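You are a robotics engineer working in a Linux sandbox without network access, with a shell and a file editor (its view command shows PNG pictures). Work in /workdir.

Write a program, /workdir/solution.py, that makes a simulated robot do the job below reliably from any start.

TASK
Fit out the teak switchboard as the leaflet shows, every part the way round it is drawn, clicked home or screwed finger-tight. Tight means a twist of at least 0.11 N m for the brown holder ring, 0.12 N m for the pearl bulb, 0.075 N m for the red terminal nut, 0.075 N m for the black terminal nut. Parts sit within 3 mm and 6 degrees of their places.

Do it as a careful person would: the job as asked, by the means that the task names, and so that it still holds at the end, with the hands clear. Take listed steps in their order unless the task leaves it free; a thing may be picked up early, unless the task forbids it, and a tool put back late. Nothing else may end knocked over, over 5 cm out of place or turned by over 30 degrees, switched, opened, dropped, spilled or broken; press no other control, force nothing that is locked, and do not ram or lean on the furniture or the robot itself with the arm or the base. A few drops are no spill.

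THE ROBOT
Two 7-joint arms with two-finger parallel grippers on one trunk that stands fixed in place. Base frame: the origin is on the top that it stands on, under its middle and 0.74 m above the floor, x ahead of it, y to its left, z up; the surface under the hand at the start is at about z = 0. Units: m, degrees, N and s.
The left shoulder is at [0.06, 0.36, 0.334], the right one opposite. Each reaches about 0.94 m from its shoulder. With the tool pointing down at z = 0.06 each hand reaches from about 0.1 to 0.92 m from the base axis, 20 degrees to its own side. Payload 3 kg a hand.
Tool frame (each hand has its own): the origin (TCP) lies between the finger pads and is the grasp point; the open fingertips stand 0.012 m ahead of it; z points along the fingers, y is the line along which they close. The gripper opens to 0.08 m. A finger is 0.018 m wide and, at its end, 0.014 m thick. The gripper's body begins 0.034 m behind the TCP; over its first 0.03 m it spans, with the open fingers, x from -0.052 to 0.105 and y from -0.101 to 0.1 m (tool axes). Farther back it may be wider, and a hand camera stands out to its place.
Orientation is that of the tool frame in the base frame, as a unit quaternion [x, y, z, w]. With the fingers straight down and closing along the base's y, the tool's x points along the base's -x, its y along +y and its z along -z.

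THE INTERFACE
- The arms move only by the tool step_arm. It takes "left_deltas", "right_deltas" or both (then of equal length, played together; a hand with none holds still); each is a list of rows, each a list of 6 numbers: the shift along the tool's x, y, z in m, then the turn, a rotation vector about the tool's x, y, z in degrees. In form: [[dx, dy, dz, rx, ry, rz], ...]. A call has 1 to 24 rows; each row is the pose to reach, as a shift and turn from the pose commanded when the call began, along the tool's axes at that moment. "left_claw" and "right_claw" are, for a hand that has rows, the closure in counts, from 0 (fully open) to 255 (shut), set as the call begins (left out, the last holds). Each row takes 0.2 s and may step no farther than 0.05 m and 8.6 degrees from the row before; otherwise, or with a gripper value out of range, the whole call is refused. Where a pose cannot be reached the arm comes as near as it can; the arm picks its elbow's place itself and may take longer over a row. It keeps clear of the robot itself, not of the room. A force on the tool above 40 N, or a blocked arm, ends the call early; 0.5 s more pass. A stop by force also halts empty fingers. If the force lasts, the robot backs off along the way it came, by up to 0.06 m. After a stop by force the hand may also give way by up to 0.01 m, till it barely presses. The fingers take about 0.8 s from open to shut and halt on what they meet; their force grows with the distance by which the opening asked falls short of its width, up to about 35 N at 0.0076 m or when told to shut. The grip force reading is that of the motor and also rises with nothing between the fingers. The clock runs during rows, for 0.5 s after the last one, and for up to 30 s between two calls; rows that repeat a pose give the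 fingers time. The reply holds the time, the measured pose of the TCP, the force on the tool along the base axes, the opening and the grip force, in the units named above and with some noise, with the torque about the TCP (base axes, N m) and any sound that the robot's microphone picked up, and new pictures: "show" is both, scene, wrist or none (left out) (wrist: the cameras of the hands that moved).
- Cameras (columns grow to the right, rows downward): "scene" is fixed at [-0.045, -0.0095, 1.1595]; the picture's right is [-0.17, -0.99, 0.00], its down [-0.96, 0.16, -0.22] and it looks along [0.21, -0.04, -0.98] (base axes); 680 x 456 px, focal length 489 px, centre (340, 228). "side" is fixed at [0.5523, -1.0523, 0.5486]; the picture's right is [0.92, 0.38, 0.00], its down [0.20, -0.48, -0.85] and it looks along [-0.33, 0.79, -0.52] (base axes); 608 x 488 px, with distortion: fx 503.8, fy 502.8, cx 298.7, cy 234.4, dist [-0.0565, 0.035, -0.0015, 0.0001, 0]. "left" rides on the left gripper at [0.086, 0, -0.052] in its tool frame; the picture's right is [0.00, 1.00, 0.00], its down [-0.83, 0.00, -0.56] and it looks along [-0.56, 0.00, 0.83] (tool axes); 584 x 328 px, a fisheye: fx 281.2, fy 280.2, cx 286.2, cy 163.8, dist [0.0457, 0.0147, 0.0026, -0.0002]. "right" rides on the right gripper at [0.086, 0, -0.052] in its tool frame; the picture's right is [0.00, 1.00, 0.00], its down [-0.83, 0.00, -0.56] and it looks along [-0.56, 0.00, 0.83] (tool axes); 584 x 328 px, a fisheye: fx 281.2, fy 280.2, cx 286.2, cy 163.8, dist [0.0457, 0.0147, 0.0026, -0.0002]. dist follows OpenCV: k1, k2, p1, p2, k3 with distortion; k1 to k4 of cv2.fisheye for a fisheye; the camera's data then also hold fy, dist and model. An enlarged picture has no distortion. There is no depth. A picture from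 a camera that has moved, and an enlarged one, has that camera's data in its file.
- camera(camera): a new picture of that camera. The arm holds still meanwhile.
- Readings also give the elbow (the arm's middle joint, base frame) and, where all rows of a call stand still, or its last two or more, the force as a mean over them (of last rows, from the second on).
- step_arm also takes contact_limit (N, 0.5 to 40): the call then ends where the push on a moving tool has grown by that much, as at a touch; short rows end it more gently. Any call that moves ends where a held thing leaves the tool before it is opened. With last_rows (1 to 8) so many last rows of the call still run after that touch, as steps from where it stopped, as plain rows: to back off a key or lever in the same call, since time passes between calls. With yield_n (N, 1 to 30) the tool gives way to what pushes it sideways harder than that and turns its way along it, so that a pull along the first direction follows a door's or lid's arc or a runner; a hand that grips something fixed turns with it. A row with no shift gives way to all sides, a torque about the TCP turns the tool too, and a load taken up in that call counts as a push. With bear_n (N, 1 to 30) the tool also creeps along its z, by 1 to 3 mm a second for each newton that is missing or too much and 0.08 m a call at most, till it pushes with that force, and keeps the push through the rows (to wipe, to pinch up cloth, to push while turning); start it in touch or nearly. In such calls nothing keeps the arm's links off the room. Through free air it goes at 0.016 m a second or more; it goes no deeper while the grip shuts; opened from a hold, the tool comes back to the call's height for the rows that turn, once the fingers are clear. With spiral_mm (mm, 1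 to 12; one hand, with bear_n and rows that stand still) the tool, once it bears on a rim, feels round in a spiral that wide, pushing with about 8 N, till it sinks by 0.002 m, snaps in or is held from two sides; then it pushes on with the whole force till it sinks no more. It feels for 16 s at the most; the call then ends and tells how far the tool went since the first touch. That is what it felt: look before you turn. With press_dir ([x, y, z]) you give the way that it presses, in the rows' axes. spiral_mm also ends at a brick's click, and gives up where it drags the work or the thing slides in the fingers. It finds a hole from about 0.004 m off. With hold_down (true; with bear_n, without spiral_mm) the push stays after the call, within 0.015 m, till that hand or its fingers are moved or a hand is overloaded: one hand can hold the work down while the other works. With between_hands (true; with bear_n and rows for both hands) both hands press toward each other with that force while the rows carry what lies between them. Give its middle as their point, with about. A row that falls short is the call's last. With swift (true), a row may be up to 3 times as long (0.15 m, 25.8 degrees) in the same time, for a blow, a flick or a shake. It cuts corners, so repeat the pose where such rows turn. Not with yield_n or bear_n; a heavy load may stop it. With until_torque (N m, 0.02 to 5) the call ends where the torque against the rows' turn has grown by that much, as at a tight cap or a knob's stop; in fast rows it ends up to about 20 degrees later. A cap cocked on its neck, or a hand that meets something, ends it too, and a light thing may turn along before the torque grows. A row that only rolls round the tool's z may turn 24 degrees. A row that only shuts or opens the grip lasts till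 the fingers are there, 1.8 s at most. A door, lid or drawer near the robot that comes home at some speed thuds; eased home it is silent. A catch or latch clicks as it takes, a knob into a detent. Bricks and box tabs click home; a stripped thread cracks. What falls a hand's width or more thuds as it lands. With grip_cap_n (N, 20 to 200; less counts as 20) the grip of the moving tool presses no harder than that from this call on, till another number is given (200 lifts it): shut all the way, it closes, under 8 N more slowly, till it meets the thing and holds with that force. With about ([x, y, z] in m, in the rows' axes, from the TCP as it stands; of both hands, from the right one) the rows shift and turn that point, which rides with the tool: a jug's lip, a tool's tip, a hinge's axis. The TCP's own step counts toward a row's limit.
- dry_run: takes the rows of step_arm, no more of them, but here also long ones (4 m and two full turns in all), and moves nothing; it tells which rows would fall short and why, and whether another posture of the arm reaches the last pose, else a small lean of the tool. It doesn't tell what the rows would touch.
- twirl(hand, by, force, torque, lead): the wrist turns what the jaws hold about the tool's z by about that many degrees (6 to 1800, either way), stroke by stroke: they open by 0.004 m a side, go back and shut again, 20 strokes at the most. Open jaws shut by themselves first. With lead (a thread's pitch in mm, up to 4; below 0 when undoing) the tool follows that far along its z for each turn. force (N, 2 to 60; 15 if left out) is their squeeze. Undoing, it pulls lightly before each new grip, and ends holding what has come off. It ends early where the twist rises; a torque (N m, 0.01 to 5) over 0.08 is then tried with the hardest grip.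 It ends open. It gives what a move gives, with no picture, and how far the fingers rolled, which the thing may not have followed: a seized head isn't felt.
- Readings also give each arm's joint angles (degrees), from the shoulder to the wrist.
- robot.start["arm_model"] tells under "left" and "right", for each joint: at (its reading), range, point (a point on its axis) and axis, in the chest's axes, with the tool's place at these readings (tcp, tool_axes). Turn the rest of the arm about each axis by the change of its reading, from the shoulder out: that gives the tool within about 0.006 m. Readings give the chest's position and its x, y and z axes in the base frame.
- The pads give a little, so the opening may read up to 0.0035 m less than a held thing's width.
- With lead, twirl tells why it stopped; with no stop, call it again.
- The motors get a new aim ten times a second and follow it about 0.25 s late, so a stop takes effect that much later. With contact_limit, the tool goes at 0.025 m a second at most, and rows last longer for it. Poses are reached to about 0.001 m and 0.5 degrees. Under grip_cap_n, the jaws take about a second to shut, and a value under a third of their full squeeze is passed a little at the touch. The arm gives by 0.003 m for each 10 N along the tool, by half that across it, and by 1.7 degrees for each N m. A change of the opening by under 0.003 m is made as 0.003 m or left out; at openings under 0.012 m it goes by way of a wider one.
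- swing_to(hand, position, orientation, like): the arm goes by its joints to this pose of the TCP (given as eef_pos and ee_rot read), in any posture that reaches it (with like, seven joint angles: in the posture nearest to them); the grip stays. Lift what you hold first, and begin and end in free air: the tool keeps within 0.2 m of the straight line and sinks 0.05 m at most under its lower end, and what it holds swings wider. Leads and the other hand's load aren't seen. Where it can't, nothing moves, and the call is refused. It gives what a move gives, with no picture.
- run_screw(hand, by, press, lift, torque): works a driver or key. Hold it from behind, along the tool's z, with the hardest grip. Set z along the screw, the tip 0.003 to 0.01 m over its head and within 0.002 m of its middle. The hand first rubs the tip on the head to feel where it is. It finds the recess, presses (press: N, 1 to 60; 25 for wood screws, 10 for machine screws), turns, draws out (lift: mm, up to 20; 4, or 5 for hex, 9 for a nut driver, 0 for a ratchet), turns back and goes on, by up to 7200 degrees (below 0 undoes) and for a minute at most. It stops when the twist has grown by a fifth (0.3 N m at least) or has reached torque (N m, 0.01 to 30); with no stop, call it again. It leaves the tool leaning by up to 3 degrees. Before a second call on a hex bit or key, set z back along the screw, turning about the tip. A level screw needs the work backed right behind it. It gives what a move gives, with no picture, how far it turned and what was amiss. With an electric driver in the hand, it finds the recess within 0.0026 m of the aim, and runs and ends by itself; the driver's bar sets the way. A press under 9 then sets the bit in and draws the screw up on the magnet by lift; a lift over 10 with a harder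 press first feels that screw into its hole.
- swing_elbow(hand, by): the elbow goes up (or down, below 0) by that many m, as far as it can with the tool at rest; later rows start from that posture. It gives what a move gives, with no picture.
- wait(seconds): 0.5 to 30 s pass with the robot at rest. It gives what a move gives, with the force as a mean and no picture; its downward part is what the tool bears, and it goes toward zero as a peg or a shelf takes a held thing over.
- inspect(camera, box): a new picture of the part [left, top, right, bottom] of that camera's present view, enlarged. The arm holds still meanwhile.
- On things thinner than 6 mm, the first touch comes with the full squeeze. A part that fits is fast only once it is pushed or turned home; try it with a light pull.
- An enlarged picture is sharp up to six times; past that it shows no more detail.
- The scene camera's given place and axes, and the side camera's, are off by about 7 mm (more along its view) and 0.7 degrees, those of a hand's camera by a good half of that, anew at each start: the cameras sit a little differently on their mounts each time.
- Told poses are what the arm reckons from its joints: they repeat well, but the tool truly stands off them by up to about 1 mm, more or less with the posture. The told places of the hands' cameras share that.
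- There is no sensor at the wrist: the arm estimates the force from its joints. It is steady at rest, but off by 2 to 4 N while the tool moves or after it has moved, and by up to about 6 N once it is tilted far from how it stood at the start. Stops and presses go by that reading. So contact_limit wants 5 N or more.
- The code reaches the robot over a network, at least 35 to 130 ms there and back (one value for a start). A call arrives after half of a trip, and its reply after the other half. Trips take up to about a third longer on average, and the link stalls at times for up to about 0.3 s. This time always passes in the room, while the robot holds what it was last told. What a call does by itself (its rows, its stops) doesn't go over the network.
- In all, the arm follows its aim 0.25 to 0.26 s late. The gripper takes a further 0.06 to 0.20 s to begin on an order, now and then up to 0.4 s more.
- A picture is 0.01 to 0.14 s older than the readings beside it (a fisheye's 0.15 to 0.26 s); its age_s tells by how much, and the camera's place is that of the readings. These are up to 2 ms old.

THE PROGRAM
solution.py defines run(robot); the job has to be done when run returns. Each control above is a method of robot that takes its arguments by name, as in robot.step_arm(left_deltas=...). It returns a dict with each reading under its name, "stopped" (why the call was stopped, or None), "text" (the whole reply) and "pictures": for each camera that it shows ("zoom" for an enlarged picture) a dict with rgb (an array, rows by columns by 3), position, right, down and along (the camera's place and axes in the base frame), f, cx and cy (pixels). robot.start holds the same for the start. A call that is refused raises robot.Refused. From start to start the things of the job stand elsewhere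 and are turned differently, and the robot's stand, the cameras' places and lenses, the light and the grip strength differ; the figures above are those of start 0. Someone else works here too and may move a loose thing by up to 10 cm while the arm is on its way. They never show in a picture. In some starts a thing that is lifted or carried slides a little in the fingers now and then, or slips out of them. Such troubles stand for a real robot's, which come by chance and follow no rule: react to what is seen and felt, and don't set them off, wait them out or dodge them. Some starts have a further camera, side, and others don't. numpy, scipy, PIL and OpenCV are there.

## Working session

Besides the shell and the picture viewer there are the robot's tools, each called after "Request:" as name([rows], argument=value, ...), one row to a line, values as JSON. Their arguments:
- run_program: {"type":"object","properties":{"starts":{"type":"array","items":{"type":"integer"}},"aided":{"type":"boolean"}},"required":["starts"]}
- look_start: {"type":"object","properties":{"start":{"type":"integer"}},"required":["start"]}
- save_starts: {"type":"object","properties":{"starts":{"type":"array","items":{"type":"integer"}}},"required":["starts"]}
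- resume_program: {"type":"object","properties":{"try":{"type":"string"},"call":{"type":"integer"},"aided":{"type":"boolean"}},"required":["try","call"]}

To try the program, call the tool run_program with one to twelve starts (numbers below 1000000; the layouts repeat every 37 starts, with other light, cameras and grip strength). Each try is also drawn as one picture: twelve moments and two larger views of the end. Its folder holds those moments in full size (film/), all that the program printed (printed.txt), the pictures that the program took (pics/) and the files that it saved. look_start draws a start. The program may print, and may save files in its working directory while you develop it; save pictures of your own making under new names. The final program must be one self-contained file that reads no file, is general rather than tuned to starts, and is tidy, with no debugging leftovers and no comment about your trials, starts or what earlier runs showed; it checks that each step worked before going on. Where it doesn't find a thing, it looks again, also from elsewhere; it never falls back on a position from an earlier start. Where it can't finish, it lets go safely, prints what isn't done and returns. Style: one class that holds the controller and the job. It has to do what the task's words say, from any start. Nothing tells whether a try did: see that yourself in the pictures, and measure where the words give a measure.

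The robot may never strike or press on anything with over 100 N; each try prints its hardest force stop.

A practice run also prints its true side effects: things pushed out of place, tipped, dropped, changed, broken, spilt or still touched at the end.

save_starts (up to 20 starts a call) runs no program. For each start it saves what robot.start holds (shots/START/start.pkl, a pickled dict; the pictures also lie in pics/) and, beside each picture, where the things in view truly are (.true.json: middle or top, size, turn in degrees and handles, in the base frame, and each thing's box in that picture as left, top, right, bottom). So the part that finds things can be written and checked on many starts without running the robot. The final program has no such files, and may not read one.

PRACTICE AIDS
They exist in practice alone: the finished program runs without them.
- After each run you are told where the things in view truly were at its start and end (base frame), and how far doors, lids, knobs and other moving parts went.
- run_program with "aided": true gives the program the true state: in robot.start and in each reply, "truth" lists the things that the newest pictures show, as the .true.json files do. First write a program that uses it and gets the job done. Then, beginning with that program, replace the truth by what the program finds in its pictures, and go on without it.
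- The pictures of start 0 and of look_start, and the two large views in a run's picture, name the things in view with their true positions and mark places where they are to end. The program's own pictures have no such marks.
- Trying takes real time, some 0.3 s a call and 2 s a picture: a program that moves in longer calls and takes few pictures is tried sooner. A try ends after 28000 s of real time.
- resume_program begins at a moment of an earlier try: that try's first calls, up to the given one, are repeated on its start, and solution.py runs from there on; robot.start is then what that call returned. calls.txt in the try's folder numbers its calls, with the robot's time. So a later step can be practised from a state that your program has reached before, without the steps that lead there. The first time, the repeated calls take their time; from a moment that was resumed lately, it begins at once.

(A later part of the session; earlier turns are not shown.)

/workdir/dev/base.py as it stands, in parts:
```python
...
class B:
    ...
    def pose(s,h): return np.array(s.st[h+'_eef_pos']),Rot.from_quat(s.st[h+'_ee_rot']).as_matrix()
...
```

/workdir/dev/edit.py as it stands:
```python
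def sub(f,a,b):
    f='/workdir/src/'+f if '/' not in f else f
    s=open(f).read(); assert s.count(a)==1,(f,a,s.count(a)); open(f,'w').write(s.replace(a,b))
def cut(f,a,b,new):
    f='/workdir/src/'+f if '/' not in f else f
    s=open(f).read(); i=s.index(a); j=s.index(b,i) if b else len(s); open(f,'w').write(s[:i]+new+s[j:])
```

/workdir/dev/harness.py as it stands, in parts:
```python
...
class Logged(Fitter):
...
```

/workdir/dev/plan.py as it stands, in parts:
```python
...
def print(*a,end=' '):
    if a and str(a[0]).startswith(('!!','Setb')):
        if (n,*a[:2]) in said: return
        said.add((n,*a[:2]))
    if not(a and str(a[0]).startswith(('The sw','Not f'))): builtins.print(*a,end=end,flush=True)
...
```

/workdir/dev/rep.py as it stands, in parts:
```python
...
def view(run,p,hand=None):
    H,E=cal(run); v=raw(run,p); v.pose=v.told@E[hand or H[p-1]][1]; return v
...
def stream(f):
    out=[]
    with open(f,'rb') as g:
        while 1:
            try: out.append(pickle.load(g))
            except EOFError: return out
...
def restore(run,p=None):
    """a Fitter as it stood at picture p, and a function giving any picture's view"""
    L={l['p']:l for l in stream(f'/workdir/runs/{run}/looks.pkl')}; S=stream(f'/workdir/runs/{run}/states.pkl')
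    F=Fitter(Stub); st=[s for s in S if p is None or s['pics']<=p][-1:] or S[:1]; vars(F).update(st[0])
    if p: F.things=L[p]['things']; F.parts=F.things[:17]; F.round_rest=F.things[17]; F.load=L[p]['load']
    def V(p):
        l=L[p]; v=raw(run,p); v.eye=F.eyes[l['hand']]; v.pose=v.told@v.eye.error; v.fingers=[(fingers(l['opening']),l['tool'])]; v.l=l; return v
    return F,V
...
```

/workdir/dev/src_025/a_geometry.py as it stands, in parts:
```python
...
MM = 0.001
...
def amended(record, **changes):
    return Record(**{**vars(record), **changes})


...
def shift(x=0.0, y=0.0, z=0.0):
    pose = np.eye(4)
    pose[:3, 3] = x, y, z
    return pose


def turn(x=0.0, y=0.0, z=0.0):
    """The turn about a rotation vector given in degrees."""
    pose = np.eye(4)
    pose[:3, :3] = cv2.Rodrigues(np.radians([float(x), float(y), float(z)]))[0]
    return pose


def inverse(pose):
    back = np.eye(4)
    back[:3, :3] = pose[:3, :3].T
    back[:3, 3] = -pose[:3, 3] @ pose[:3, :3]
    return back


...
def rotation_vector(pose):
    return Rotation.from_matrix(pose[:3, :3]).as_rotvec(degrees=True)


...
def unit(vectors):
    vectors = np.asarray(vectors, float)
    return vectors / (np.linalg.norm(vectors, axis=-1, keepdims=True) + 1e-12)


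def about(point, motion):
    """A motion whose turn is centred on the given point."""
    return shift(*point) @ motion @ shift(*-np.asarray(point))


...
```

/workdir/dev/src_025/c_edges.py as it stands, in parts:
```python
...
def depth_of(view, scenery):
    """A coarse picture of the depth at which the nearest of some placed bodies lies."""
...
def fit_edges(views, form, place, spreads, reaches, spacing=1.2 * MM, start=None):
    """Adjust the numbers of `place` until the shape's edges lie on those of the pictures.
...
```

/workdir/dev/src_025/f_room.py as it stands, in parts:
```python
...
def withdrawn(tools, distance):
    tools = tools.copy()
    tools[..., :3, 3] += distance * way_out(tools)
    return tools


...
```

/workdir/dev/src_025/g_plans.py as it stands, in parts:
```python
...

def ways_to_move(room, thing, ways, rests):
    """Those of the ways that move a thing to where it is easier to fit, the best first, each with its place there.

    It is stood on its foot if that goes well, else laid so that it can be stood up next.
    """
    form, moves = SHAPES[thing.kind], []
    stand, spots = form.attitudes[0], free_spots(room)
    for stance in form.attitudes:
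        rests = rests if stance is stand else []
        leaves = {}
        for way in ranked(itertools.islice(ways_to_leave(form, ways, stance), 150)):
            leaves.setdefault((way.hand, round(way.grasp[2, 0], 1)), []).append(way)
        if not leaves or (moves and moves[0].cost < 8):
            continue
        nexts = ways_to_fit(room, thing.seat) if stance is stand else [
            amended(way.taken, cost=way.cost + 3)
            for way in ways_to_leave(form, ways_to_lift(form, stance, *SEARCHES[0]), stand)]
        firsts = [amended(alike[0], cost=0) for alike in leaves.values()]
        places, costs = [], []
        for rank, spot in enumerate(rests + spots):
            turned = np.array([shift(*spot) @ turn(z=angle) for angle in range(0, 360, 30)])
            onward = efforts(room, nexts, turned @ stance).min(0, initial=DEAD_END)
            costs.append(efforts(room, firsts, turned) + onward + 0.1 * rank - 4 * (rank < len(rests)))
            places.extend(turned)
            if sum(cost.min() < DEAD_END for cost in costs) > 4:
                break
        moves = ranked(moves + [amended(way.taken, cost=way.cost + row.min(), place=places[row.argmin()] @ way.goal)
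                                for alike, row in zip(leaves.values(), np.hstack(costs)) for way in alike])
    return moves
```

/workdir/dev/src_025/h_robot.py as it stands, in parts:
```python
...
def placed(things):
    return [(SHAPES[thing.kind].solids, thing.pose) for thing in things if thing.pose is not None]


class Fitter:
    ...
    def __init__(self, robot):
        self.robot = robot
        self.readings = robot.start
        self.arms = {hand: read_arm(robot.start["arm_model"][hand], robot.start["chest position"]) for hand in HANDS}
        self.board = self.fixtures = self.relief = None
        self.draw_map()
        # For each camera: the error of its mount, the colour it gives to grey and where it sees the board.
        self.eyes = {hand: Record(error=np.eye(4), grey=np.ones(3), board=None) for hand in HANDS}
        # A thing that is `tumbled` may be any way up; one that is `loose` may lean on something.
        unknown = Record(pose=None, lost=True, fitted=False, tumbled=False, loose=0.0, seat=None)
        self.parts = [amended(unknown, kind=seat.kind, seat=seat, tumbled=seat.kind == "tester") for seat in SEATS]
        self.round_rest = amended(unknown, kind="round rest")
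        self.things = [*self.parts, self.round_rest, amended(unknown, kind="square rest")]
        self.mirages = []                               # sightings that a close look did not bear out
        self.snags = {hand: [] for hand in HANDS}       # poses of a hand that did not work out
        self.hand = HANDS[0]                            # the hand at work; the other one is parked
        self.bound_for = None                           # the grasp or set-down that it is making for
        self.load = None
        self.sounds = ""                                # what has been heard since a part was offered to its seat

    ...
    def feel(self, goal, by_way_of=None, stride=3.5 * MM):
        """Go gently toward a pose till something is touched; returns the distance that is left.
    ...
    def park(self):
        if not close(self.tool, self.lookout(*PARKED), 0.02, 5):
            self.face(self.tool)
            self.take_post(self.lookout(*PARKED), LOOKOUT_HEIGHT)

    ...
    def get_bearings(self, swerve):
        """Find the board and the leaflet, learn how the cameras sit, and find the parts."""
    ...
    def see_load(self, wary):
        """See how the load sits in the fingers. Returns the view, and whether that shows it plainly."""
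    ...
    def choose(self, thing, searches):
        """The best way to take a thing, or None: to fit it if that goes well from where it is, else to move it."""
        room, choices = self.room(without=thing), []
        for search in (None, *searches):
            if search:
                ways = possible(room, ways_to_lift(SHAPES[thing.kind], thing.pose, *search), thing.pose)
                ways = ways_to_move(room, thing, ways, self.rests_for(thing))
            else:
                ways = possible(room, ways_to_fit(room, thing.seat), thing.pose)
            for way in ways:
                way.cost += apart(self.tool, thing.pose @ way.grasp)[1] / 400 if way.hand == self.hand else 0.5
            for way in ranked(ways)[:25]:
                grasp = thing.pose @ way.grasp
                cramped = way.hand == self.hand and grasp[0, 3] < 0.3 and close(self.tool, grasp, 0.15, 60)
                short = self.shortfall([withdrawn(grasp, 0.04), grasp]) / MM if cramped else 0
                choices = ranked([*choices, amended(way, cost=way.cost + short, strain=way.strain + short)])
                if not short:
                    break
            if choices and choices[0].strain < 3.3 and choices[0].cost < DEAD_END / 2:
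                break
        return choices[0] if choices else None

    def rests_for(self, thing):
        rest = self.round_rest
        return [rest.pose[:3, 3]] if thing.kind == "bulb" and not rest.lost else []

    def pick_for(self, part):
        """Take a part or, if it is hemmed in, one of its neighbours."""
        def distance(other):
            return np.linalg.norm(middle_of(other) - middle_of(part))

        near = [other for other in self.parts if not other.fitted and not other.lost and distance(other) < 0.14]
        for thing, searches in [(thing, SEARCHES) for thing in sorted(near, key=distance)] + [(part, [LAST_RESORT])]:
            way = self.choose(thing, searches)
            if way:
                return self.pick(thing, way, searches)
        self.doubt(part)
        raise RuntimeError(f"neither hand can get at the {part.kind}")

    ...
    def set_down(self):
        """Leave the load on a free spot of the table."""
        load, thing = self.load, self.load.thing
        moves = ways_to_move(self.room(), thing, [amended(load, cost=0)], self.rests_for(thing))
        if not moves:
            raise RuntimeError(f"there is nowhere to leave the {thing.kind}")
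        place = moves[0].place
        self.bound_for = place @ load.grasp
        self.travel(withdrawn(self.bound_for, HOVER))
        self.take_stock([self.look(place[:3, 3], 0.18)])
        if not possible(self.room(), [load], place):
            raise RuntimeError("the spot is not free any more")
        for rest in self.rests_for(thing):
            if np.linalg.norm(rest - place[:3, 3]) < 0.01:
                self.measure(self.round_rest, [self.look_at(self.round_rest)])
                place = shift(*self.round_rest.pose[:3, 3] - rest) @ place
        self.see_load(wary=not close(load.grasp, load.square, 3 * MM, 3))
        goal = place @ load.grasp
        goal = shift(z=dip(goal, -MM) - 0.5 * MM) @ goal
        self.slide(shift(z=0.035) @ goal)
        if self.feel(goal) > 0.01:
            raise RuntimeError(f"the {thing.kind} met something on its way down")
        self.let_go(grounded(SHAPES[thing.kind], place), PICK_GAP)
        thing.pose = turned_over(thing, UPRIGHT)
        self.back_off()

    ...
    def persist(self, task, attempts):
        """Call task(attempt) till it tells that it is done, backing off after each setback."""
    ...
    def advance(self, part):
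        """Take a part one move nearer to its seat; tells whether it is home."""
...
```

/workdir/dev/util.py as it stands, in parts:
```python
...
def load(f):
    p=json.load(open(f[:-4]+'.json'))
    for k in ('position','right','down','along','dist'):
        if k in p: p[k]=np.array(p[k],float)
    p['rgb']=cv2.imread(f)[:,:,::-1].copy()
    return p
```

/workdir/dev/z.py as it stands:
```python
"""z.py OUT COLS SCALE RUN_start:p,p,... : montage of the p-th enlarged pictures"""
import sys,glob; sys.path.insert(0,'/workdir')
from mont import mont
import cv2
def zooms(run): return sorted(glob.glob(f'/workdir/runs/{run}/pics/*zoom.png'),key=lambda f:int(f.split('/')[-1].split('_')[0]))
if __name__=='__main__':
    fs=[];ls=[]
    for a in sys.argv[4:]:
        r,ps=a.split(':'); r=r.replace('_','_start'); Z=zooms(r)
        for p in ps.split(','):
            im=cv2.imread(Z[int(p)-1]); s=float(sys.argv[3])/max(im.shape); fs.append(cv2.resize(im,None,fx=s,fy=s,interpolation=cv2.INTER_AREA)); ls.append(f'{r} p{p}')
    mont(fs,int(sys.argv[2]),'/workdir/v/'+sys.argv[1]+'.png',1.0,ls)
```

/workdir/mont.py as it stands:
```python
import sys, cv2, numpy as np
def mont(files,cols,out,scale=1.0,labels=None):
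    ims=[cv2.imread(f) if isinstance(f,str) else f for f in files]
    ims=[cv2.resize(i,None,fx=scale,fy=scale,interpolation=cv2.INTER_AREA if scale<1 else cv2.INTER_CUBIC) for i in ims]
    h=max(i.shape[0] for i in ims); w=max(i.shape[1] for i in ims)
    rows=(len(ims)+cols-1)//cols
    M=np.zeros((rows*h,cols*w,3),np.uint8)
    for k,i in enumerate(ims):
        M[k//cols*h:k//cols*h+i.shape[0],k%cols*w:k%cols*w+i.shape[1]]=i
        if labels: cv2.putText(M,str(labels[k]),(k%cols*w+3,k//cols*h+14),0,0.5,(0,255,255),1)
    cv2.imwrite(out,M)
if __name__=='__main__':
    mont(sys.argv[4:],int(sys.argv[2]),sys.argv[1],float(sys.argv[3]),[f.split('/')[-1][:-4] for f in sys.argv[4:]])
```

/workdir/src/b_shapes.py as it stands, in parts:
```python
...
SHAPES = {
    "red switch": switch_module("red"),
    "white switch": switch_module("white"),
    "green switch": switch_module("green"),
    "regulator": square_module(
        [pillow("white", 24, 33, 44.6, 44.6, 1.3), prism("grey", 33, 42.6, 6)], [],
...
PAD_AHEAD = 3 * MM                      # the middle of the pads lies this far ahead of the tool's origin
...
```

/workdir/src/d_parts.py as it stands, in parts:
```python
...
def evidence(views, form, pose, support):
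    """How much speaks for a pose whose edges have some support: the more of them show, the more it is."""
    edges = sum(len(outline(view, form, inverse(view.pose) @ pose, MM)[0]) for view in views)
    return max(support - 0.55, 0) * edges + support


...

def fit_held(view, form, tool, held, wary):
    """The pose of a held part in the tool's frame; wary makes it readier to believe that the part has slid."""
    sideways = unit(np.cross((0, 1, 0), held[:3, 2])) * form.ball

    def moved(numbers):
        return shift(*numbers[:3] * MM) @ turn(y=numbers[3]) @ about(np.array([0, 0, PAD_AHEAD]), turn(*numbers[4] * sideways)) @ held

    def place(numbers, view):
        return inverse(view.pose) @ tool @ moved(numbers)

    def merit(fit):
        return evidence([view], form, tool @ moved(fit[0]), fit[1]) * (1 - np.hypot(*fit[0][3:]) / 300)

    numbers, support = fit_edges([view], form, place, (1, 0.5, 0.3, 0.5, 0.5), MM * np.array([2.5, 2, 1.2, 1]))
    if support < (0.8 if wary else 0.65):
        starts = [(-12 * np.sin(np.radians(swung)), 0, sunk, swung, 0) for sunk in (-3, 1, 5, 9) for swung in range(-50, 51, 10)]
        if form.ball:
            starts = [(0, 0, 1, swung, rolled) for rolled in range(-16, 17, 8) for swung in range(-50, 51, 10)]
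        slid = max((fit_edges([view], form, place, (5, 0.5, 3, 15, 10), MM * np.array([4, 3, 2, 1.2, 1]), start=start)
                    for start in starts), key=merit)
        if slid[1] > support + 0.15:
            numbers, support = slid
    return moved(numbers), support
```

```bash
cd /workdir; cat > /tmp/e2.py <<'E'
exec(open('/workdir/dev/edit.py').read())
cut('d_parts.py','def fit_held',None,'''def fit_held(view, form, tool, held, wary):
    """The pose of a held part in the tool's frame; wary makes it readier to believe that the part has slid."""
    pads, sideways = np.array([0, 0, PAD_AHEAD]), unit(np.cross((0, 1, 0), held[:3, 2])) * form.ball

    def moved(numbers):
        return shift(*numbers[:3] * MM) @ turn(y=numbers[3]) @ about(pads, turn(*numbers[4] * sideways)) @ held

    def place(numbers, view):
        return inverse(view.pose) @ tool @ moved(numbers)

    def merit(fit):
        """A ball may hide how it has rolled, so that the least roll is the likeliest."""
        return evidence([view], form, tool @ moved(fit[0]), fit[1]) * (1 - form.ball * np.hypot(*fit[0][3:]) / 100)

    numbers, support = fit_edges([view], form, place, (1, 0.5, 0.3, 0.5, 2), MM * np.array([2.5, 2, 1.2, 1]))
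    if support < (0.8 if wary else 0.65):
        swings = range(-50, 51, 10)
        starts = [(-12 * np.sin(np.radians(swing)), 0, sunk, swing, 0) for sunk in (-3, 1, 5, 9) for swing in swings]
        if form.ball:
            starts = [(0, 0, 1, swing, roll) for roll in range(-16, 17, 8) for swing in swings]
        slid = max((fit_edges([view], form, place, (5, 0.5, 3, 15, 10), MM * np.array([4, 3, 2, 1.2, 1]), start=start)
                    for start in starts), key=merit)
        if slid[1] > support + 0.15:
            numbers, support = slid
    return moved(numbers), support
''')
sub('g_plans.py','def ways_to_move(room, thing, ways, rests):','def ways_to_move(room, thing, ways):')
sub('g_plans.py','''        rests = rests if stance is stand else []
''','')
sub('g_plans.py','enumerate(rests + spots)','enumerate(spots)')
sub('g_plans.py',' + 0.1 * rank - 4 * (rank < len(rests)))',' + 0.1 * rank)')
sub('h_robot.py','''        self.round_rest = amended(unknown, kind="round rest")
        self.things = [*self.parts, self.round_rest, amended(unknown, kind="square rest")]
''','''        self.things = [*self.parts, amended(unknown, kind="round rest"), amended(unknown, kind="square rest")]
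''')
sub('h_robot.py','ways_to_move(room, thing, ways, self.rests_for(thing))','ways_to_move(room, thing, ways)')
cut('h_robot.py','    def rests_for','    def pick_for','')
sub('h_robot.py','[amended(load, cost=0)], self.rests_for(thing))','[amended(load, cost=0)])')
cut('h_robot.py','        for rest in self.rests_for(thing):','        self.see_load(wary=not','')
E
python /tmp/e2.py; grep -n "rest\b" src/*.py dev/sim.py | grep -v '"""\|#' | cut -c1-170; cat > dev/t_bulb2.py <<'E'
exec(open('/workdir/dev/rep.py').read())
for d in sorted(glob.glob('/workdir/runs/02[45]_start*')):
    run=d.split('/')[-1]
    L=[l for l in stream(d+'/looks.pkl') if l['load'] and l['load'].thing.kind=='bulb']
    if not L: continue
    ps=(190,193,196,225,232,235,238,241,244) if run.endswith('396') else [L[-1]['p']]
    F,V=restore(run,ps[0])
    for p in ps:
        v=V(p); load=v.l['load']; form=SHAPES['bulb']; tool=v.l['tool']
        v.depth=depth_of(v,F.fixtures+v.fingers+placed(v.l['things']))
        h,s=fit_held(v,form,tool,inverse(load.square),False)
        dd=h@load.square; print(run,p,(dd[:3,3]*1e3).round(1),rotation_vector(dd).round(1),round(s,2),'tip',((h-inverse(load.square))[:3,3]*1e3).round(1))
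E
time OMP_NUM_THREADS=1 python dev/t_bulb2.py; python - <<'E'
import json,glob
zs=[]
for f in sorted(glob.glob('/workdir/shots/*/pics/*scene.true.json')):
    d=json.load(open(f)); T=d if isinstance(d,list) else d.get('things',d)
    zs+=[round(t['centre'][2],3) for t in T if 'bulb' in t['name'] and 'centre' in t]
print(len(zs),set(zs))
E
```

```text
src/b_shapes.py:135:    "square rest": part("wood", [prism("wood", 0, 24, 46, 46)],
src/b_shapes.py:137:    "round rest": part("wood", [prism("wood", 0, 24, 52)],
src/h_robot.py:31:        self.things = [*self.parts, amended(unknown, kind="round rest"), amended(unknown, kind="square rest")]
src/h_robot.py:360:        for solids, pose in self.fixtures + placed(other for other in known if (one.kind, other.kind) != ("bulb", "round rest")):
dev/sim.py:10:    for k in [s.kind for s in SEATS]+['square rest','round rest']:
dev/sim.py:104:    print('sim',round(sim.st['time_s']),'real',round(time.time()-t0),'pics',sim.pics,'MB',resource.getrusage(0).ru_maxrss//1024,'left',[t.kind for t in sim
024_start381 122 [-0.8  0.3  0.2] [ 0.4 -0.4  0. ] 0.84 tip [-1.2  0.   0.2]
024_start383 220 [-0.3  0.5  0.4] [-0.2 -0.1 -0. ] 0.87 tip [-0.5  0.7  0.4]
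024_start384 133 [ 0.1 -0.6  0.3] [-0.3 -0.3 -0. ] 0.82 tip [-0.2 -0.3  0.3]
024_start386 123 [0.1 0.2 0.1] [ 0.4 -0.1  0. ] 0.81 tip [-0.1 -0.1  0.1]
024_start387 204 [-0.6  0.5 -0.1] [ 0.6  0.  -0. ] 0.84 tip [-0.5 -0.1 -0.1]
024_start389 103 [ 0.2 -0.1  0.6] [-0.3 -0.2 -0. ] 0.77 tip [0.  0.2 0.6]
024_start390 179 [ 0.8 -0.4 -0.7] [-0.4  0.1  0. ] 0.87 tip [ 0.9 -0.  -0.7]
024_start391 239 [-0.2  0.2  0.5] [ 0.3 -0.4  0. ] 0.81 tip [-0.6 -0.1  0.5]
024_start392 123 [-0.9  0.1 -0.2] [ 0.2 -0.2  0. ] 0.79 tip [-1.1 -0.1 -0.2]
024_start394 118 [-0.2 -0.5  0.2] [-0.  -0.4 -0. ] 0.83 tip [-0.6 -0.4  0.2]
024_start395 108 [-1.2  0.3  0.1] [ 0.4 -1.   0. ] 0.8 tip [-2.2 -0.1  0.1]
025_start388 156 [-0.3 -0.3  0.3] [ 0.5 -0.3  0. ] 0.82 tip [-0.6 -0.8  0.3]
025_start393 176 [-0.3 -1.  -0.4] [ 0.1 -0.   0. ] 0.82 tip [-0.3 -1.1 -0.4]
025_start396 190 [-0.5 -0.1  1.1] [-3.5 -0.8 -0. ] 0.83 tip [-1.3  3.2  1. ]
025_start396 193 [-3.2 -0.4  1.3] [-7.  -0.9 -0.1] 0.75 tip [-4.   6.2  0.8]
025_start396 196 [-2.4 -0.   1. ] [-7.  -1.6 -0.1] 0.79 tip [-3.9  6.6  0.5]
025_start396 225 [-3.3 -0.4  1.5] [-7.7  0.6  0. ] 0.79 tip [-2.7  6.8  1. ]
025_start396 232 [ 1.4 -0.   2.6] [ -1.5 -15.3  -4.1] 1.0 tip [ -3.7   4.  -10.3]
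025_start396 235 [ 0.7 -1.   2.3] [-1.9 -3.8 -4. ] 1.0 tip [-0.8  3.  -0.8]
025_start396 238 [0.5 0.3 0.5] [ 0.1 -0.   0.2] 0.96 tip [0.5 0.  0.5]
025_start396 241 [1.6 0.6 1.1] [ 0.  -0.1  0. ] 0.8 tip [1.5 0.6 1. ]
025_start396 244 [ 1.5 -0.6  1.6] [ 0.1 -0.   0.2] 0.91 tip [ 1.5 -0.8  1.6]
025_start397 128 [-0.3  0.1 -0.5] [-0.1 -0.2 -0. ] 0.79 tip [-0.5  0.1 -0.5]
025_start398 175 [-0.5  0.3  0.7] [ 0.1  0.1 -0. ] 0.77 tip [-0.4  0.2  0.7]
025_start399 137 [-0.7  0.7  0.3] [ 0.1 -0.2  0. ] 0.76 tip [-0.9  0.6  0.3]
025_start400 137 [-1.   0.4  0.1] [ 0.3 -0.5  0. ] 0.82 tip [-1.5  0.1  0.1]
025_start401 143 [-0.1  0.   0.7] [ 0.5 -0.2  0. ] 0.81 tip [-0.3 -0.5  0.7]
025_start402 138 [-1.2  0.5  0.4] [-0.  -0.3 -0. ] 0.79 tip [-1.5  0.5  0.4]
025_start403 114 [ 0.  -0.1  0.3] [ 0.4 -0.1  0. ] 0.8 tip [-0.1 -0.4  0.3]
025_start404 173 [ 0.1 -0.3  0.7] [-0.6 -0.5 -0. ] 0.83 tip [-0.4  0.3  0.7]
025_start405 108 [0.4 0.8 1.2] [ 0.5 -0.4  0. ] 0.83 tip [-0.1  0.4  1.2]
40 {0.037}
real	0m7.037s
user	0m6.461s
sys	0m0.172s
```

```bash
cd /workdir; cat > /tmp/t3.py <<'E'
exec(open('/workdir/dev/rep.py').read())
F,V=restore('025_start396',232)
ev=evidence
def evidence(views,form,pose,s):
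    e=ev(views,form,pose,s); d=inverse(tool)@pose@load.square; R.append((round(e,1),round(s,2),rotation_vector(d).round(1),(d[:3,3]*1e3).round(1))); return e
for p in (232,193):
    R=[]; v=V(p); load=v.l['load']; form=SHAPES['bulb']; tool=v.l['tool']
    v.depth=depth_of(v,F.fixtures+v.fingers+placed(v.l['things']))
    fit_held(v,form,tool,inverse(load.square),False)
    for r in R[22:33]: print(p,r)
    print('best',max(R,key=lambda r:r[0]))
E
OMP_NUM_THREADS=1 python /tmp/t3.py
```

```text
232 (np.float64(37.9), np.float64(0.68), array([  0. , -50.4,   0.1]), array([2.9, 0.1, 3.6]))
232 (np.float64(30.4), np.float64(0.66), array([  0.1, -47.1,   1.1]), array([2.7, 0.1, 3.5]))
232 (np.float64(56.5), np.float64(0.85), array([ -0.3, -26.9,  -1.4]), array([2. , 0. , 2.8]))
232 (np.float64(64.2), np.float64(0.99), array([ -0.3, -16.4,  -0.8]), array([1.5, 0.1, 2.6]))
232 (np.float64(59.0), np.float64(0.99), array([-0. , -7.1, -0. ]), array([0.9, 0.1, 2.6]))
232 (np.float64(62.6), np.float64(0.99), array([2.1, 8.9, 3.4]), array([0.3, 0.2, 2.5]))
232 (np.float64(51.1), np.float64(0.99), array([0.1, 8.4, 0.2]), array([0.2, 0.1, 2.5]))
232 (np.float64(51.8), np.float64(0.98), array([0.4, 7.3, 0.6]), array([0.2, 0.1, 2.6]))
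232 (np.float64(64.1), np.float64(0.99), array([ 0.7, 25.7,  0.9]), array([-0.7,  0.1,  2.9]))
232 (np.float64(64.3), np.float64(0.89), array([ 0.5, 38.4,  0.5]), array([-1.2,  0.1,  3.2]))
232 (np.float64(47.6), np.float64(0.74), array([-1.2, 50.6, -1. ]), array([-1.7,  0.1,  3.7]))
best (np.float64(67.3), np.float64(1.0), array([ -1.5, -15.3,  -4.1]), array([ 1.4, -0. ,  2.6]))
193 (np.float64(3.5), np.float64(0.57), array([ -0.4, -25.1,  -0.1]), array([-1.9,  0.1,  1.3]))
193 (np.float64(21.1), np.float64(0.67), array([ -1.8, -22.7,  -0.4]), array([-2.1, -0.1,  1.5]))
193 (np.float64(21.0), np.float64(0.67), array([ -1.8, -22.7,  -0.4]), array([-2.2, -0.1,  1.5]))
193 (np.float64(19.3), np.float64(0.66), array([ -1.9, -22.7,  -0.4]), array([-2.2, -0.1,  1.5]))
193 (np.float64(49.0), np.float64(0.74), array([-7. , -0.9, -0.1]), array([-3.2, -0.4,  1.2]))
193 (np.float64(46.8), np.float64(0.73), array([-7. , -0.9, -0.1]), array([-3.2, -0.4,  1.2]))
193 (np.float64(13.4), np.float64(0.6), array([-5.5, 13.1,  0.6]), array([-4.2, -0.2,  1.4]))
193 (np.float64(0.5), np.float64(0.54), array([-0.3, 24.9,  0.1]), array([-1.9,  0.1,  0.6]))
193 (np.float64(0.5), np.float64(0.54), array([-1.8, 32.1,  0.5]), array([-4.7, -0.1,  1.6]))
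193 (np.float64(2.8), np.float64(0.56), array([-2. , 33.7,  0.6]), array([-4.9, -0.1,  1.7]))
193 (np.float64(12.6), np.float64(0.59), array([-2. , 33.9,  0.6]), array([-4.9, -0.1,  1.7]))
best (np.float64(52.1), np.float64(0.75), array([-7. , -0.9, -0.1]), array([-3.2, -0.4,  1.3]))
```

```bash
cd /workdir; cat > /tmp/e3.py <<'E'
exec(open('/workdir/dev/edit.py').read())
cut('d_parts.py','''    def merit(fit):
        """A ball''',None,'''    def merit(fit):
        """A ball may hide how it has rolled, so that the least roll is the likeliest."""
        return evidence([view], form, tool @ moved(fit[0]), fit[1]) / (1 + form.ball * np.hypot(*fit[0][3:]) / 30)

    def wide_fit(start, turns=(15, 10)):
        return fit_edges([view], form, place, (5, 0.5, 3, *turns), MM * np.array([4, 3, 2, 1.2, 1]), start=start)

    numbers, support = fit_edges([view], form, place, (1, 0.5, 0.3, 0.5, 2), MM * np.array([2.5, 2, 1.2, 1]))
    if support < (0.8 if wary else 0.65):
        swings = range(-50, 51, 10)
        if form.ball:
            fits = [wide_fit((0, 0, 1, swing, roll)) for roll in range(-16, 17, 8) for swing in swings]
            fits.append(wide_fit(None, turns=(0.5, 0.5)))
        else:
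            fits = [wide_fit((-12 * np.sin(np.radians(swing)), 0, sunk, swing, 0)) for sunk in (-3, 1, 5, 9) for swing in swings]
        slid = max(fits, key=merit)
        if slid[1] > support + 0.15:
            numbers, support = slid
    return moved(numbers), support
''')
sub('h_robot.py','''placed(other for other in known if (one.kind, other.kind) != ("bulb", "round rest")):''','placed(known):')
E
python /tmp/e3.py; OMP_NUM_THREADS=1 python dev/t_bulb2.py | grep 396; cat > dev/bulb_only.py <<'E'
def run(robot):
    out = sys.stdout; sys.stdout = open('log.txt', 'w', buffering=1); F = Logged(robot)
    case = int(abs(robot.start['left_eef_pos'][0]) * 1e4 + abs(robot.start['right_eef_pos'][0]) * 1e4) % 2
    try:
        F.get_bearings(0); bulb = F.parts[-1]; feel = F.feel
        def skewed(change):
            def once(goal, by_way_of=None, **k):
                F.feel = feel; ch = about(np.array([0, 0, PAD_AHEAD]), change)
                return feel(goal @ ch, withdrawn(goal @ ch, 0.04), **k)
            F.feel = once
        def cycle(a):
            F.pick_for(bulb); F.see_load(True); F.set_down(); return True
        skewed(turn(x=9)); F.persist(cycle, 3)
        skewed(turn(y=24)); F.persist(cycle, 3)
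        def lay(a):
            F.pick_for(bulb); F.see_load(False); g = F.load.grasp; see = F.see_load; F.see_load = lambda wary: 0
            F.load.grasp = g @ about(np.array([0, 0, PAD_AHEAD]), turn(y=20)); F.set_down(); F.see_load = see; return True
        F.persist(lay, 3)
        F.persist(lambda a: F.pick_for(bulb) or F.set_down() or True, 4)
        skewed(turn(x=5)); F.persist(lambda a: F.advance(bulb), 8)
        F.park()
    except Exception: traceback.print_exc(file=sys.stdout)
    finally: sys.stdout = out
E
./build.sh dev/harness.py dev/bulb_only.py
```

```text
025_start396 190 [-0.5 -0.1  1.1] [-3.5 -0.8 -0. ] 0.83 tip [-1.3  3.2  1. ]
025_start396 193 [-3.2 -0.4  1.3] [-7.  -0.9 -0.1] 0.75 tip [-4.   6.2  0.8]
025_start396 196 [-2.4 -0.   1. ] [-7.  -1.6 -0.1] 0.79 tip [-3.9  6.6  0.5]
025_start396 225 [-3.3 -0.4  1.5] [-7.7  0.6  0. ] 0.79 tip [-2.7  6.8  1. ]
025_start396 232 [0.8 0.  2.4] [ 0. -0.  0.] 0.99 tip [0.8 0.  2.4]
025_start396 235 [ 0.5 -0.8  2.3] [0.  0.1 0. ] 0.98 tip [ 0.6 -0.8  2.4]
025_start396 238 [0.5 0.3 0.5] [ 0.1 -0.   0.2] 0.96 tip [0.5 0.  0.5]
025_start396 241 [1.6 0.6 1.1] [ 0.  -0.1  0. ] 0.8 tip [1.5 0.6 1. ]
025_start396 244 [ 1.5 -0.6  1.6] [ 0.1 -0.   0.2] 0.91 tip [ 1.5 -0.8  1.6]
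2055 solution.py
```

Request:
run_program(starts=[26,0,7], aided=true)

```text
start 26: the program ran to its end; ended at 310 s after 188 calls; force stops 0; side effects: none; picture: runs/026_start26/film.png
truly, at the start (base frame, m): red switch module middle [0.111, -0.025, 0.018], turned -134.0 degrees; white switch module middle [0.481, -0.017, 0.018], turned 159.0 degrees; green switch module middle [0.086, 0.139, 0.018], turned 170.0 degrees; speed regulator middle [0.483, -0.401, 0.022], turned 97.0 degrees; black regulator knob middle [0.282, -0.181, 0.008], turned -7.0 degrees; three-pin outlet module middle [0.393, -0.373, 0.017], turned 83.0 degrees; yellow plug-in tester middle [0.233, -0.374, 0.02], turned -5.0 degrees; orange pilot light middle [0.28, -0.091, 0.019], turned 5.0 degrees; blue pilot light middle [0.382, 0.275, 0.019], turned -10.0 degrees; porcelain fuse carrier middle [0.275, -0.018, 0.018], turned -24.0 degrees; porcelain fuse carrier middle [0.53, -0.076, 0.018], turned 5.0 degrees; brown holder ring middle [0.342, 0.113, 0.008], turned 90.0 degrees; pearl bulb middle [0.448, 0.312, 0.037], turned -77.0 degrees; red terminal nut middle [0.333, -0.385, 0.008], turned -120.0 degrees; black terminal nut middle [0.448, -0.334, 0.008], turned 135.0 degrees; grey test capacitor middle [0.49, -0.256, 0.025], turned 50.0 degrees
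truly, at the end (base frame, m): red switch module middle [0.111, -0.025, 0.018], turned -134.0 degrees; white switch module middle [0.481, -0.017, 0.018], turned 159.0 degrees; green switch module middle [0.086, 0.139, 0.018], turned 170.0 degrees; speed regulator middle [0.483, -0.401, 0.022], turned 97.0 degrees; black regulator knob middle [0.282, -0.181, 0.008], turned -7.0 degrees; three-pin outlet module middle [0.393, -0.373, 0.017], turned 83.0 degrees; yellow plug-in tester middle [0.233, -0.374, 0.02], turned -5.0 degrees; orange pilot light middle [0.28, -0.091, 0.019], turned 5.0 degrees; blue pilot light middle [0.382, 0.275, 0.019], turned -10.0 degrees; porcelain fuse carrier middle [0.275, -0.018, 0.018], turned -24.0 degrees; porcelain fuse carrier middle [0.53, -0.076, 0.018], turned 5.0 degrees; brown holder ring middle [0.342, 0.113, 0.008], turned 90.0 degrees; pearl bulb middle [0.507, -0.55, 0.019], turned 161.0 degrees; red terminal nut middle [0.333, -0.385, 0.008], turned -120.0 degrees; black terminal nut middle [0.448, -0.334, 0.008], turned 135.0 degrees; grey test capacitor middle [0.49, -0.256, 0.025], turned 50.0 degrees

start 0: the program ran to its end; ended at 286 s after 178 calls; force stops 0; side effects: none; picture: runs/026_start0/film.png
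truly, at the start (base frame, m): red switch module middle [0.484, 0.311, 0.018], turned 61.0 degrees; white switch module middle [0.49, 0.035, 0.018], turned 162.0 degrees; green switch module middle [0.28, 0.043, 0.018], turned 74.0 degrees; speed regulator middle [0.27, -0.565, 0.022], turned -166.0 degrees; black regulator knob middle [0.484, -0.259, 0.008], turned 27.0 degrees; three-pin outlet module middle [0.473, -0.608, 0.017], turned 19.0 degrees; yellow plug-in tester middle [0.407, -0.383, 0.02], turned -43.0 degrees; orange pilot light middle [0.247, -0.167, 0.019], turned -25.0 degrees; blue pilot light middle [0.372, 0.1, 0.019], turned -165.0 degrees; porcelain fuse carrier middle [0.122, 0.16, 0.018], turned 139.0 degrees; porcelain fuse carrier middle [0.183, 0.086, 0.018], turned -136.0 degrees; brown holder ring middle [0.582, 0.221, 0.008], turned -48.0 degrees; pearl bulb middle [0.301, 0.168, 0.037], turned -102.0 degrees; red terminal nut middle [0.551, -0.344, 0.008], turned 100.0 degrees; black terminal nut middle [0.509, -0.312, 0.008], turned 112.0 degrees; grey test capacitor middle [0.181, -0.226, 0.025], turned -116.0 degrees
truly, at the end (base frame, m): red switch module middle [0.484, 0.311, 0.018], turned 61.0 degrees; white switch module middle [0.49, 0.035, 0.018], turned 162.0 degrees; green switch module middle [0.28, 0.043, 0.018], turned 74.0 degrees; speed regulator middle [0.27, -0.565, 0.022], turned -166.0 degrees; black regulator knob middle [0.484, -0.259, 0.008], turned 27.0 degrees; three-pin outlet module middle [0.473, -0.608, 0.017], turned 19.0 degrees; yellow plug-in tester middle [0.407, -0.383, 0.02], turned -43.0 degrees; orange pilot light middle [0.247, -0.167, 0.019], turned -25.0 degrees; blue pilot light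 middle [0.372, 0.1, 0.019], turned -165.0 degrees; porcelain fuse carrier middle [0.122, 0.16, 0.018], turned 139.0 degrees; porcelain fuse carrier middle [0.183, 0.086, 0.018], turned -136.0 degrees; brown holder ring middle [0.582, 0.221, 0.008], turned -48.0 degrees; pearl bulb middle [0.535, -0.43, 0.037], turned -166.0 degrees; red terminal nut middle [0.551, -0.344, 0.008], turned 100.0 degrees; black terminal nut middle [0.509, -0.312, 0.008], turned 112.0 degrees; grey test capacitor middle [0.181, -0.226, 0.025], turned -116.0 degrees

start 7: the program ran to its end; ended at 293 s after 177 calls; force stops 0; side effects: none; picture: runs/026_start7/film.png
truly, at the start (base frame, m): red switch module middle [0.377, 0.238, 0.018], turned 7.0 degrees; white switch module middle [0.274, 0.07, 0.018], turned -52.0 degrees; green switch module middle [0.239, 0.199, 0.018], turned 47.0 degrees; speed regulator middle [0.2, 0.022, 0.022], turned -26.0 degrees; black regulator knob middle [0.268, -0.356, 0.008], turned -157.0 degrees; three-pin outlet module middle [0.213, -0.217, 0.017], turned 59.0 degrees; yellow plug-in tester middle [0.3, -0.232, 0.02], turned -167.0 degrees; orange pilot light middle [0.519, -0.047, 0.019], turned 38.0 degrees; blue pilot light middle [0.373, 0.414, 0.019], turned 91.0 degrees; porcelain fuse carrier middle [0.07, 0.222, 0.018], turned 105.0 degrees; porcelain fuse carrier middle [0.319, 0.187, 0.018], turned 140.0 degrees; brown holder ring middle [0.478, 0.158, 0.008], turned 138.0 degrees; pearl bulb middle [0.294, 0.412, 0.037], turned 29.0 degrees; red terminal nut middle [0.451, -0.295, 0.008], turned -34.0 degrees; black terminal nut middle [0.492, -0.186, 0.008], turned 138.0 degrees; grey test capacitor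 middle [0.427, -0.363, 0.025], turned 102.0 degrees
truly, at the end (base frame, m): red switch module middle [0.377, 0.238, 0.018], turned 7.0 degrees; white switch module middle [0.274, 0.07, 0.018], turned -52.0 degrees; green switch module middle [0.239, 0.199, 0.018], turned 47.0 degrees; speed regulator middle [0.2, 0.022, 0.022], turned -26.0 degrees; black regulator knob middle [0.268, -0.356, 0.008], turned -157.0 degrees; three-pin outlet module middle [0.213, -0.217, 0.017], turned 59.0 degrees; yellow plug-in tester middle [0.3, -0.232, 0.02], turned -167.0 degrees; orange pilot light middle [0.519, -0.047, 0.019], turned 38.0 degrees; blue pilot light middle [0.373, 0.414, 0.019], turned 91.0 degrees; porcelain fuse carrier middle [0.07, 0.222, 0.018], turned 105.0 degrees; porcelain fuse carrier middle [0.319, 0.187, 0.018], turned 140.0 degrees; brown holder ring middle [0.478, 0.158, 0.008], turned 138.0 degrees; pearl bulb middle [0.535, -0.329, 0.037], turned 15.0 degrees; red terminal nut middle [0.451, -0.295, 0.008], turned -34.0 degrees; black terminal nut middle [0.492, -0.186, 0.008], turned 138.0 degrees; grey test capacitor middle [0.427, -0.363, 0.025], turned 102.0 degrees
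```

```bash
cd /workdir; for n in 26 0 7; do echo == $n; tail -n +4 runs/026_start$n/log.txt | grep -v "   rest" | cut -c1-200; done
```

```text
== 26
[94 p20 136s] PICK bulb left fit 0.8 cpu 25
[107 p21 187s] hunt 0s regulator:NONE
[108 p22 187s]   measured err [ 1.   0.2 -0.4] yaw -0 tilt 0
[110 p23 189s]   measured err [ 1.   0.2 -0.4] yaw -0 tilt 0
[113 p23 197s]   took left 42.7 lean 0 [ 12   5  -4 157   1  16 -39]
   held [-0.3 -0.1  0.1] -0.5 0.82
[114 p24 197s]   load err [ 0.8 -0.5 -0.1] yaw -0 tilt 8
[117 p25 199s] hunt 0s regulator:NONE
   held [ 0.   0.1 -0.2] 0.1 0.74
[118 p26 199s]   load err [1.2 0.5 0.1] yaw -0 tilt 1
[120 p26 205s]   let go [535.1 290.    0. ] off [-0.5 -0.1 -0. ] [  9  22  -1 136  16  27 -52]
[122 p26 208s] PICK bulb left fit 0.4 cpu 27
[125 p27 210s] hunt 0s regulator:NONE
[126 p28 210s]   measured err [ 0.2  0.4 -0.4] yaw -0 tilt 0
[128 p29 212s]   measured err [ 0.3  0.3 -0.4] yaw -0 tilt 0
[131 p29 219s]   took left 43.0 lean 0 [ 11  15  -2 141   1  23 -37]
   held [1.1 0.3 0.5] -23.9 0.86
[132 p30 219s]   load err [0.7 0.3 0.3] yaw 0 tilt 24
[135 p31 224s] hunt 1s regulator:NONE orange pilot light:NONE
   held [1.2 0.7 0.4] -25.6 0.86
[136 p32 224s]   load err [ 0.7 -1.1 -0.4] yaw 0 tilt 1
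[138 p32 232s]   let go [205.   95.2   0. ] off [ 0.6 -0.7 -0.1] [ 38  11  23 155 -18  40   4]
[140 p32 235s] PICK bulb right fit 0.7 cpu 31
[153 p33 262s] hunt 0s regulator:NONE orange pilot light:NONE
[154 p34 262s]   measured err [-0.2  0.8 -0.4] yaw 0 tilt 0
[157 p35 264s]   measured err [ 0.2  0.8 -0.4] yaw 0 tilt 0
[160 p35 271s]   took right 42.0 lean 0 [ 58  16  12 141  -8  23 -42]
   held [0.  0.1 0.3] -0.2 0.69
[161 p36 271s]   load err [-0.5 -0.2  0.2] yaw -0 tilt 1
[164 p37 277s] hunt 0s regulator:NONE orange pilot light:NONE
[166 p37 282s]   let go [ 519.5 -505.     0. ] off [ 0.4 -0.1 -0.4] [ 12  25 -25 135 -17  29 -54]
[168 p37 285s] PICK bulb right fit 0.3 cpu 32
[171 p38 287s] hunt 0s orange pilot light:NONE bulb:0.52@[ 531 -486   19]/78
Setback: the bulb has moved.
[171 p38 287s] PICK bulb right move 5.4 cpu 33
[174 p39 290s] hunt 0s orange pilot light:NONE
[175 p40 290s]   measured err [-0.8  0.2  0.5] yaw -0 tilt 78
[177 p41 293s]   measured err [-1.  -0.1  0.5] yaw -0 tilt 78
[180 p41 300s]   took right 42.3 lean 3 [  1  22 -13 137  22  20 -88]
[183 p42 302s] hunt 0s orange pilot light:NONE
   held [0.1 0.4 0.9] -0.9 0.68
[184 p43 302s]   load err [-0.5  0.  -0.4] yaw -0 tilt 79
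[186 p43 307s]   let go [ 489.4 -580.    11.9] off [-0.2 -0.7 -0.1] [  -5   27  -12  136   25   17 -101]
Traceback (most recent call last):
  File "solution.py", line 2052, in run
    skewed(turn(x=5)); F.persist(lambda a: F.advance(bulb), 8)
                       ~~~~~~~~~^^^^^^^^^^^^^^^^^^^^^^^^^^^^^^
  File "solution.py", line 1902, in persist
    if task(attempt):
       ~~~~^^^^^^^^^
  File "solution.py", line 2052, in <lambda>
    skewed(turn(x=5)); F.persist(lambda a: F.advance(bulb), 8)
                                           ~~~~~~~~~^^^^^^
  File "solution.py", line 2002, in advance
    with open('states.pkl', 'ab') as f: pickle.dump({k: v for k, v in vars(self).items() if k not in ('robot', 'readings', 'relief', 't0')}, f)
                                        ~~~~~~~~~~~^^^^^^^^^^^^^^^^^^^^^^^^^^^^^^^^^^^^^^^^^^^^^^^^^^^^^^^^^^^^^^^^^^^^^^^^^^^^^^^^^^^^^^^^^^^^
AttributeError: Can't get local object 'run.<locals>.skewed.<locals>.once'
== 0
[99 p20 150s] PICK bulb right fit 0.6 cpu 24
[106 p22 184s]   measured err [ 0.1  1.9 -0.4] yaw -0 tilt 0
[110 p23 187s]   measured err [-0.6  1.6 -0.4] yaw -0 tilt 0
[113 p23 194s]   took right 42.9 lean 0 [ 55  27   9 120  -7  32 -93]
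   held [ 0.3 -1.4  0.2] 0.2 0.87
[114 p24 194s]   load err [-0.9  1.5  0.3] yaw -0 tilt 9
   held [ 0.3 -0.3 -0.1] -0.2 0.8
[119 p26 203s]   load err [1.2 1.1 0. ] yaw -0 tilt 0
[121 p26 208s]    step_arm  the force on the tool changed by as much as was asked []  [ 520.6 -488.9   53.9] 42.9
[121 p26 208s]   let go [ 520.9 -489.1    0. ] off [-0.3 -0.1  0.3] [  2  21 -15 145   3   5 -60]
[123 p26 211s] PICK bulb right fit 0.3 cpu 27
[127 p28 213s]   measured err [ 1.2  1.  -0.4] yaw 0 tilt 0
[129 p29 215s]   measured err [ 1.4  1.  -0.4] yaw 0 tilt 0
[132 p29 223s]   took right 42.4 lean 0 [  4  16 -18 141  12  24 -54]
   held [ 0.7  0.1 -0.5] -0.1 0.77
[133 p30 223s]   load err [-4.2 -2.5 -0.1] yaw 0 tilt 23
   held [1.6 0.7 0.5] -23.5 0.93
[137 p32 226s]   load err [0.9 0.5 0.2] yaw 0 tilt 24
[139 p32 232s]   let go [ 520.9 -489.1    0. ] off [ 0.4  0.3 -0.1] [ 11  28 -22 127  -6  44 -34]
[141 p32 234s] PICK bulb right fit 0.3 cpu 29
[145 p34 237s]   measured err [ 0.6  1.1 -0.4] yaw 0 tilt 0
[147 p35 239s]   measured err [ 1.   1.1 -0.4] yaw 0 tilt 0
[150 p35 246s]   took right 42.4 lean 0 [  5  16 -19 141  13  23 -55]
   held [ 0.2  0.4 -0. ] -0.2 0.82
[151 p36 246s]   load err [ 1.3  0.9 -0.1] yaw 0 tilt 0
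[156 p37 253s]   let go [ 520.9 -489.1    0. ] off [-0.2 -0.1 -0. ] [ 14  25 -24 135 -16  30 -54]
[158 p37 256s] PICK bulb right fit 0.3 cpu 30
[161 p38 258s] hunt 0s bulb:0.52@[ 528 -473   19]/78
Setback: the bulb has moved.
[161 p38 258s] PICK bulb right move 3.6 cpu 31
[165 p40 264s]   measured err [1.  0.3 0.5] yaw 0 tilt 78
[167 p41 267s]   measured err [0.8 0.3 0.5] yaw 0 tilt 78
[170 p41 274s]   took right 42.4 lean 33 [ 16  29 -18 125 -27  46 -39]
   held [-0.6 -0.2  0.4] -0.2 0.73
[174 p43 278s]   load err [0.8 0.  0.5] yaw -0 tilt 1
[176 p43 283s]   let go [ 535.9 -429.1    0. ] off [-0.5  0.1  0.3] [ -23   29    3  126   50   56 -151]
Traceback (most recent call last):
  File "solution.py", line 2052, in run
    skewed(turn(x=5)); F.persist(lambda a: F.advance(bulb), 8)
                       ~~~~~~~~~^^^^^^^^^^^^^^^^^^^^^^^^^^^^^^
  File "solution.py", line 1902, in persist
    if task(attempt):
       ~~~~^^^^^^^^^
  File "solution.py", line 2052, in <lambda>
    skewed(turn(x=5)); F.persist(lambda a: F.advance(bulb), 8)
                                           ~~~~~~~~~^^^^^^
  File "solution.py", line 2002, in advance
    with open('states.pkl', 'ab') as f: pickle.dump({k: v for k, v in vars(self).items() if k not in ('robot', 'readings', 'relief', 't0')}, f)
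                                        ~~~~~~~~~~~^^^^^^^^^^^^^^^^^^^^^^^^^^^^^^^^^^^^^^^^^^^^^^^^^^^^^^^^^^^^^^^^^^^^^^^^^^^^^^^^^^^^^^^^^^^^
AttributeError: Can't get local object 'run.<locals>.skewed.<locals>.once'
== 7
[99 p20 152s] PICK bulb right move 1.8 cpu 26
[106 p22 188s]   measured err [ 0.  -0.5 -0.4] yaw -0 tilt 0
[109 p23 191s]   measured err [ 0.1 -0.5 -0.4] yaw -0 tilt 0
[109 p23 191s]   measured err [ 0.  -0.5 -0.4] yaw -0 tilt 0
[112 p23 198s]   took right 41.9 lean 9 [ 50  76  49  47 -43  66 -51]
   held [ 0.3 -0.8  0.4] 0.6 0.84
[113 p24 198s]   load err [-0.1  0.2 -0.1] yaw -0 tilt 9
   held [-0.2 -1.3 -0.2] -0.1 0.79
[118 p26 208s]   load err [ 0.8 -0.7 -0.7] yaw -0 tilt 1
[120 p26 214s]    step_arm  the force on the tool changed by as much as was asked []  [ 534.  -404.5   54. ] 41.9
[120 p26 214s]   let go [ 535.3 -405.2    0. ] off [-0.1  0.4  0.6] [-47  27  30 140 -66   9  -1]
[122 p26 217s] PICK bulb right fit 0.3 cpu 29
[126 p28 219s]   measured err [ 0.9 -0.3 -0.4] yaw -0 tilt 0
[128 p29 221s]   measured err [ 0.9 -0.6 -0.4] yaw -0 tilt 0
[131 p29 228s]   took right 42.3 lean 0 [-62  26  51 139 -43  31 -19]
   held [ 1.7 -1.3  0.4] -23.9 0.88
[132 p30 228s]   load err [ 0.9 -0.9 -0.1] yaw -0 tilt 24
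   held [ 2.4 -0.6  0.7] -24.0 0.88
[136 p32 232s]   load err [-0.1 -1.1 -0.1] yaw -0 tilt 1
[138 p32 237s]   let go [ 535.3 -405.2    0. ] off [-0. -0.  0.] [-46  33  45 131 -65  52 -25]
[140 p32 240s] PICK bulb right fit 0.3 cpu 32
[144 p34 243s]   measured err [ 0.4 -0.3 -0.4] yaw 0 tilt 0
[146 p35 245s]   measured err [ 0.4 -0.3 -0.4] yaw 0 tilt 0
[149 p35 252s]   took right 42.1 lean 0 [-60  25  50 139 -40  30 -21]
   held [-0.1 -0.9  0.8] -0.3 0.79
[150 p36 252s]   load err [ 0.9 -0.8 -0.4] yaw 0 tilt 1
[155 p37 260s]   let go [ 535.3 -405.2    0. ] off [-0.2 -0.2 -0.1] [-47  31  44 132 -63  47 -27]
[157 p37 263s] PICK bulb right fit 0.3 cpu 33
[160 p38 265s] hunt 0s bulb:0.48@[ 539 -384   19]/78
Setback: the bulb has moved.
[160 p38 265s] PICK bulb right move 3.9 cpu 34
[164 p40 271s]   measured err [ 0.4 -1.7  0.5] yaw -0 tilt 78
[166 p41 273s]   measured err [ 0.7 -1.4  0.5] yaw -0 tilt 78
[169 p41 280s]   took right 42.3 lean 33 [-114  -45  127  128   11   39  -68]
   held [-0.  -0.4  0.7] -0.3 0.72
[173 p43 284s]   load err [ 0.1 -1.1 -0.3] yaw -0 tilt 1
[175 p43 290s]   let go [ 535.2 -330.2    0. ] off [ 0.4  0.8 -0.5] [-140  -40  130  129   82   75 -158]
Traceback (most recent call last):
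  File "solution.py", line 2052, in run
    skewed(turn(x=5)); F.persist(lambda a: F.advance(bulb), 8)
                       ~~~~~~~~~^^^^^^^^^^^^^^^^^^^^^^^^^^^^^^
  File "solution.py", line 1902, in persist
    if task(attempt):
       ~~~~^^^^^^^^^
  File "solution.py", line 2052, in <lambda>
    skewed(turn(x=5)); F.persist(lambda a: F.advance(bulb), 8)
                                           ~~~~~~~~~^^^^^^
  File "solution.py", line 2002, in advance
    with open('states.pkl', 'ab') as f: pickle.dump({k: v for k, v in vars(self).items() if k not in ('robot', 'readings', 'relief', 't0')}, f)
                                        ~~~~~~~~~~~^^^^^^^^^^^^^^^^^^^^^^^^^^^^^^^^^^^^^^^^^^^^^^^^^^^^^^^^^^^^^^^^^^^^^^^^^^^^^^^^^^^^^^^^^^^^
AttributeError: Can't get local object 'run.<locals>.skewed.<locals>.once'
```

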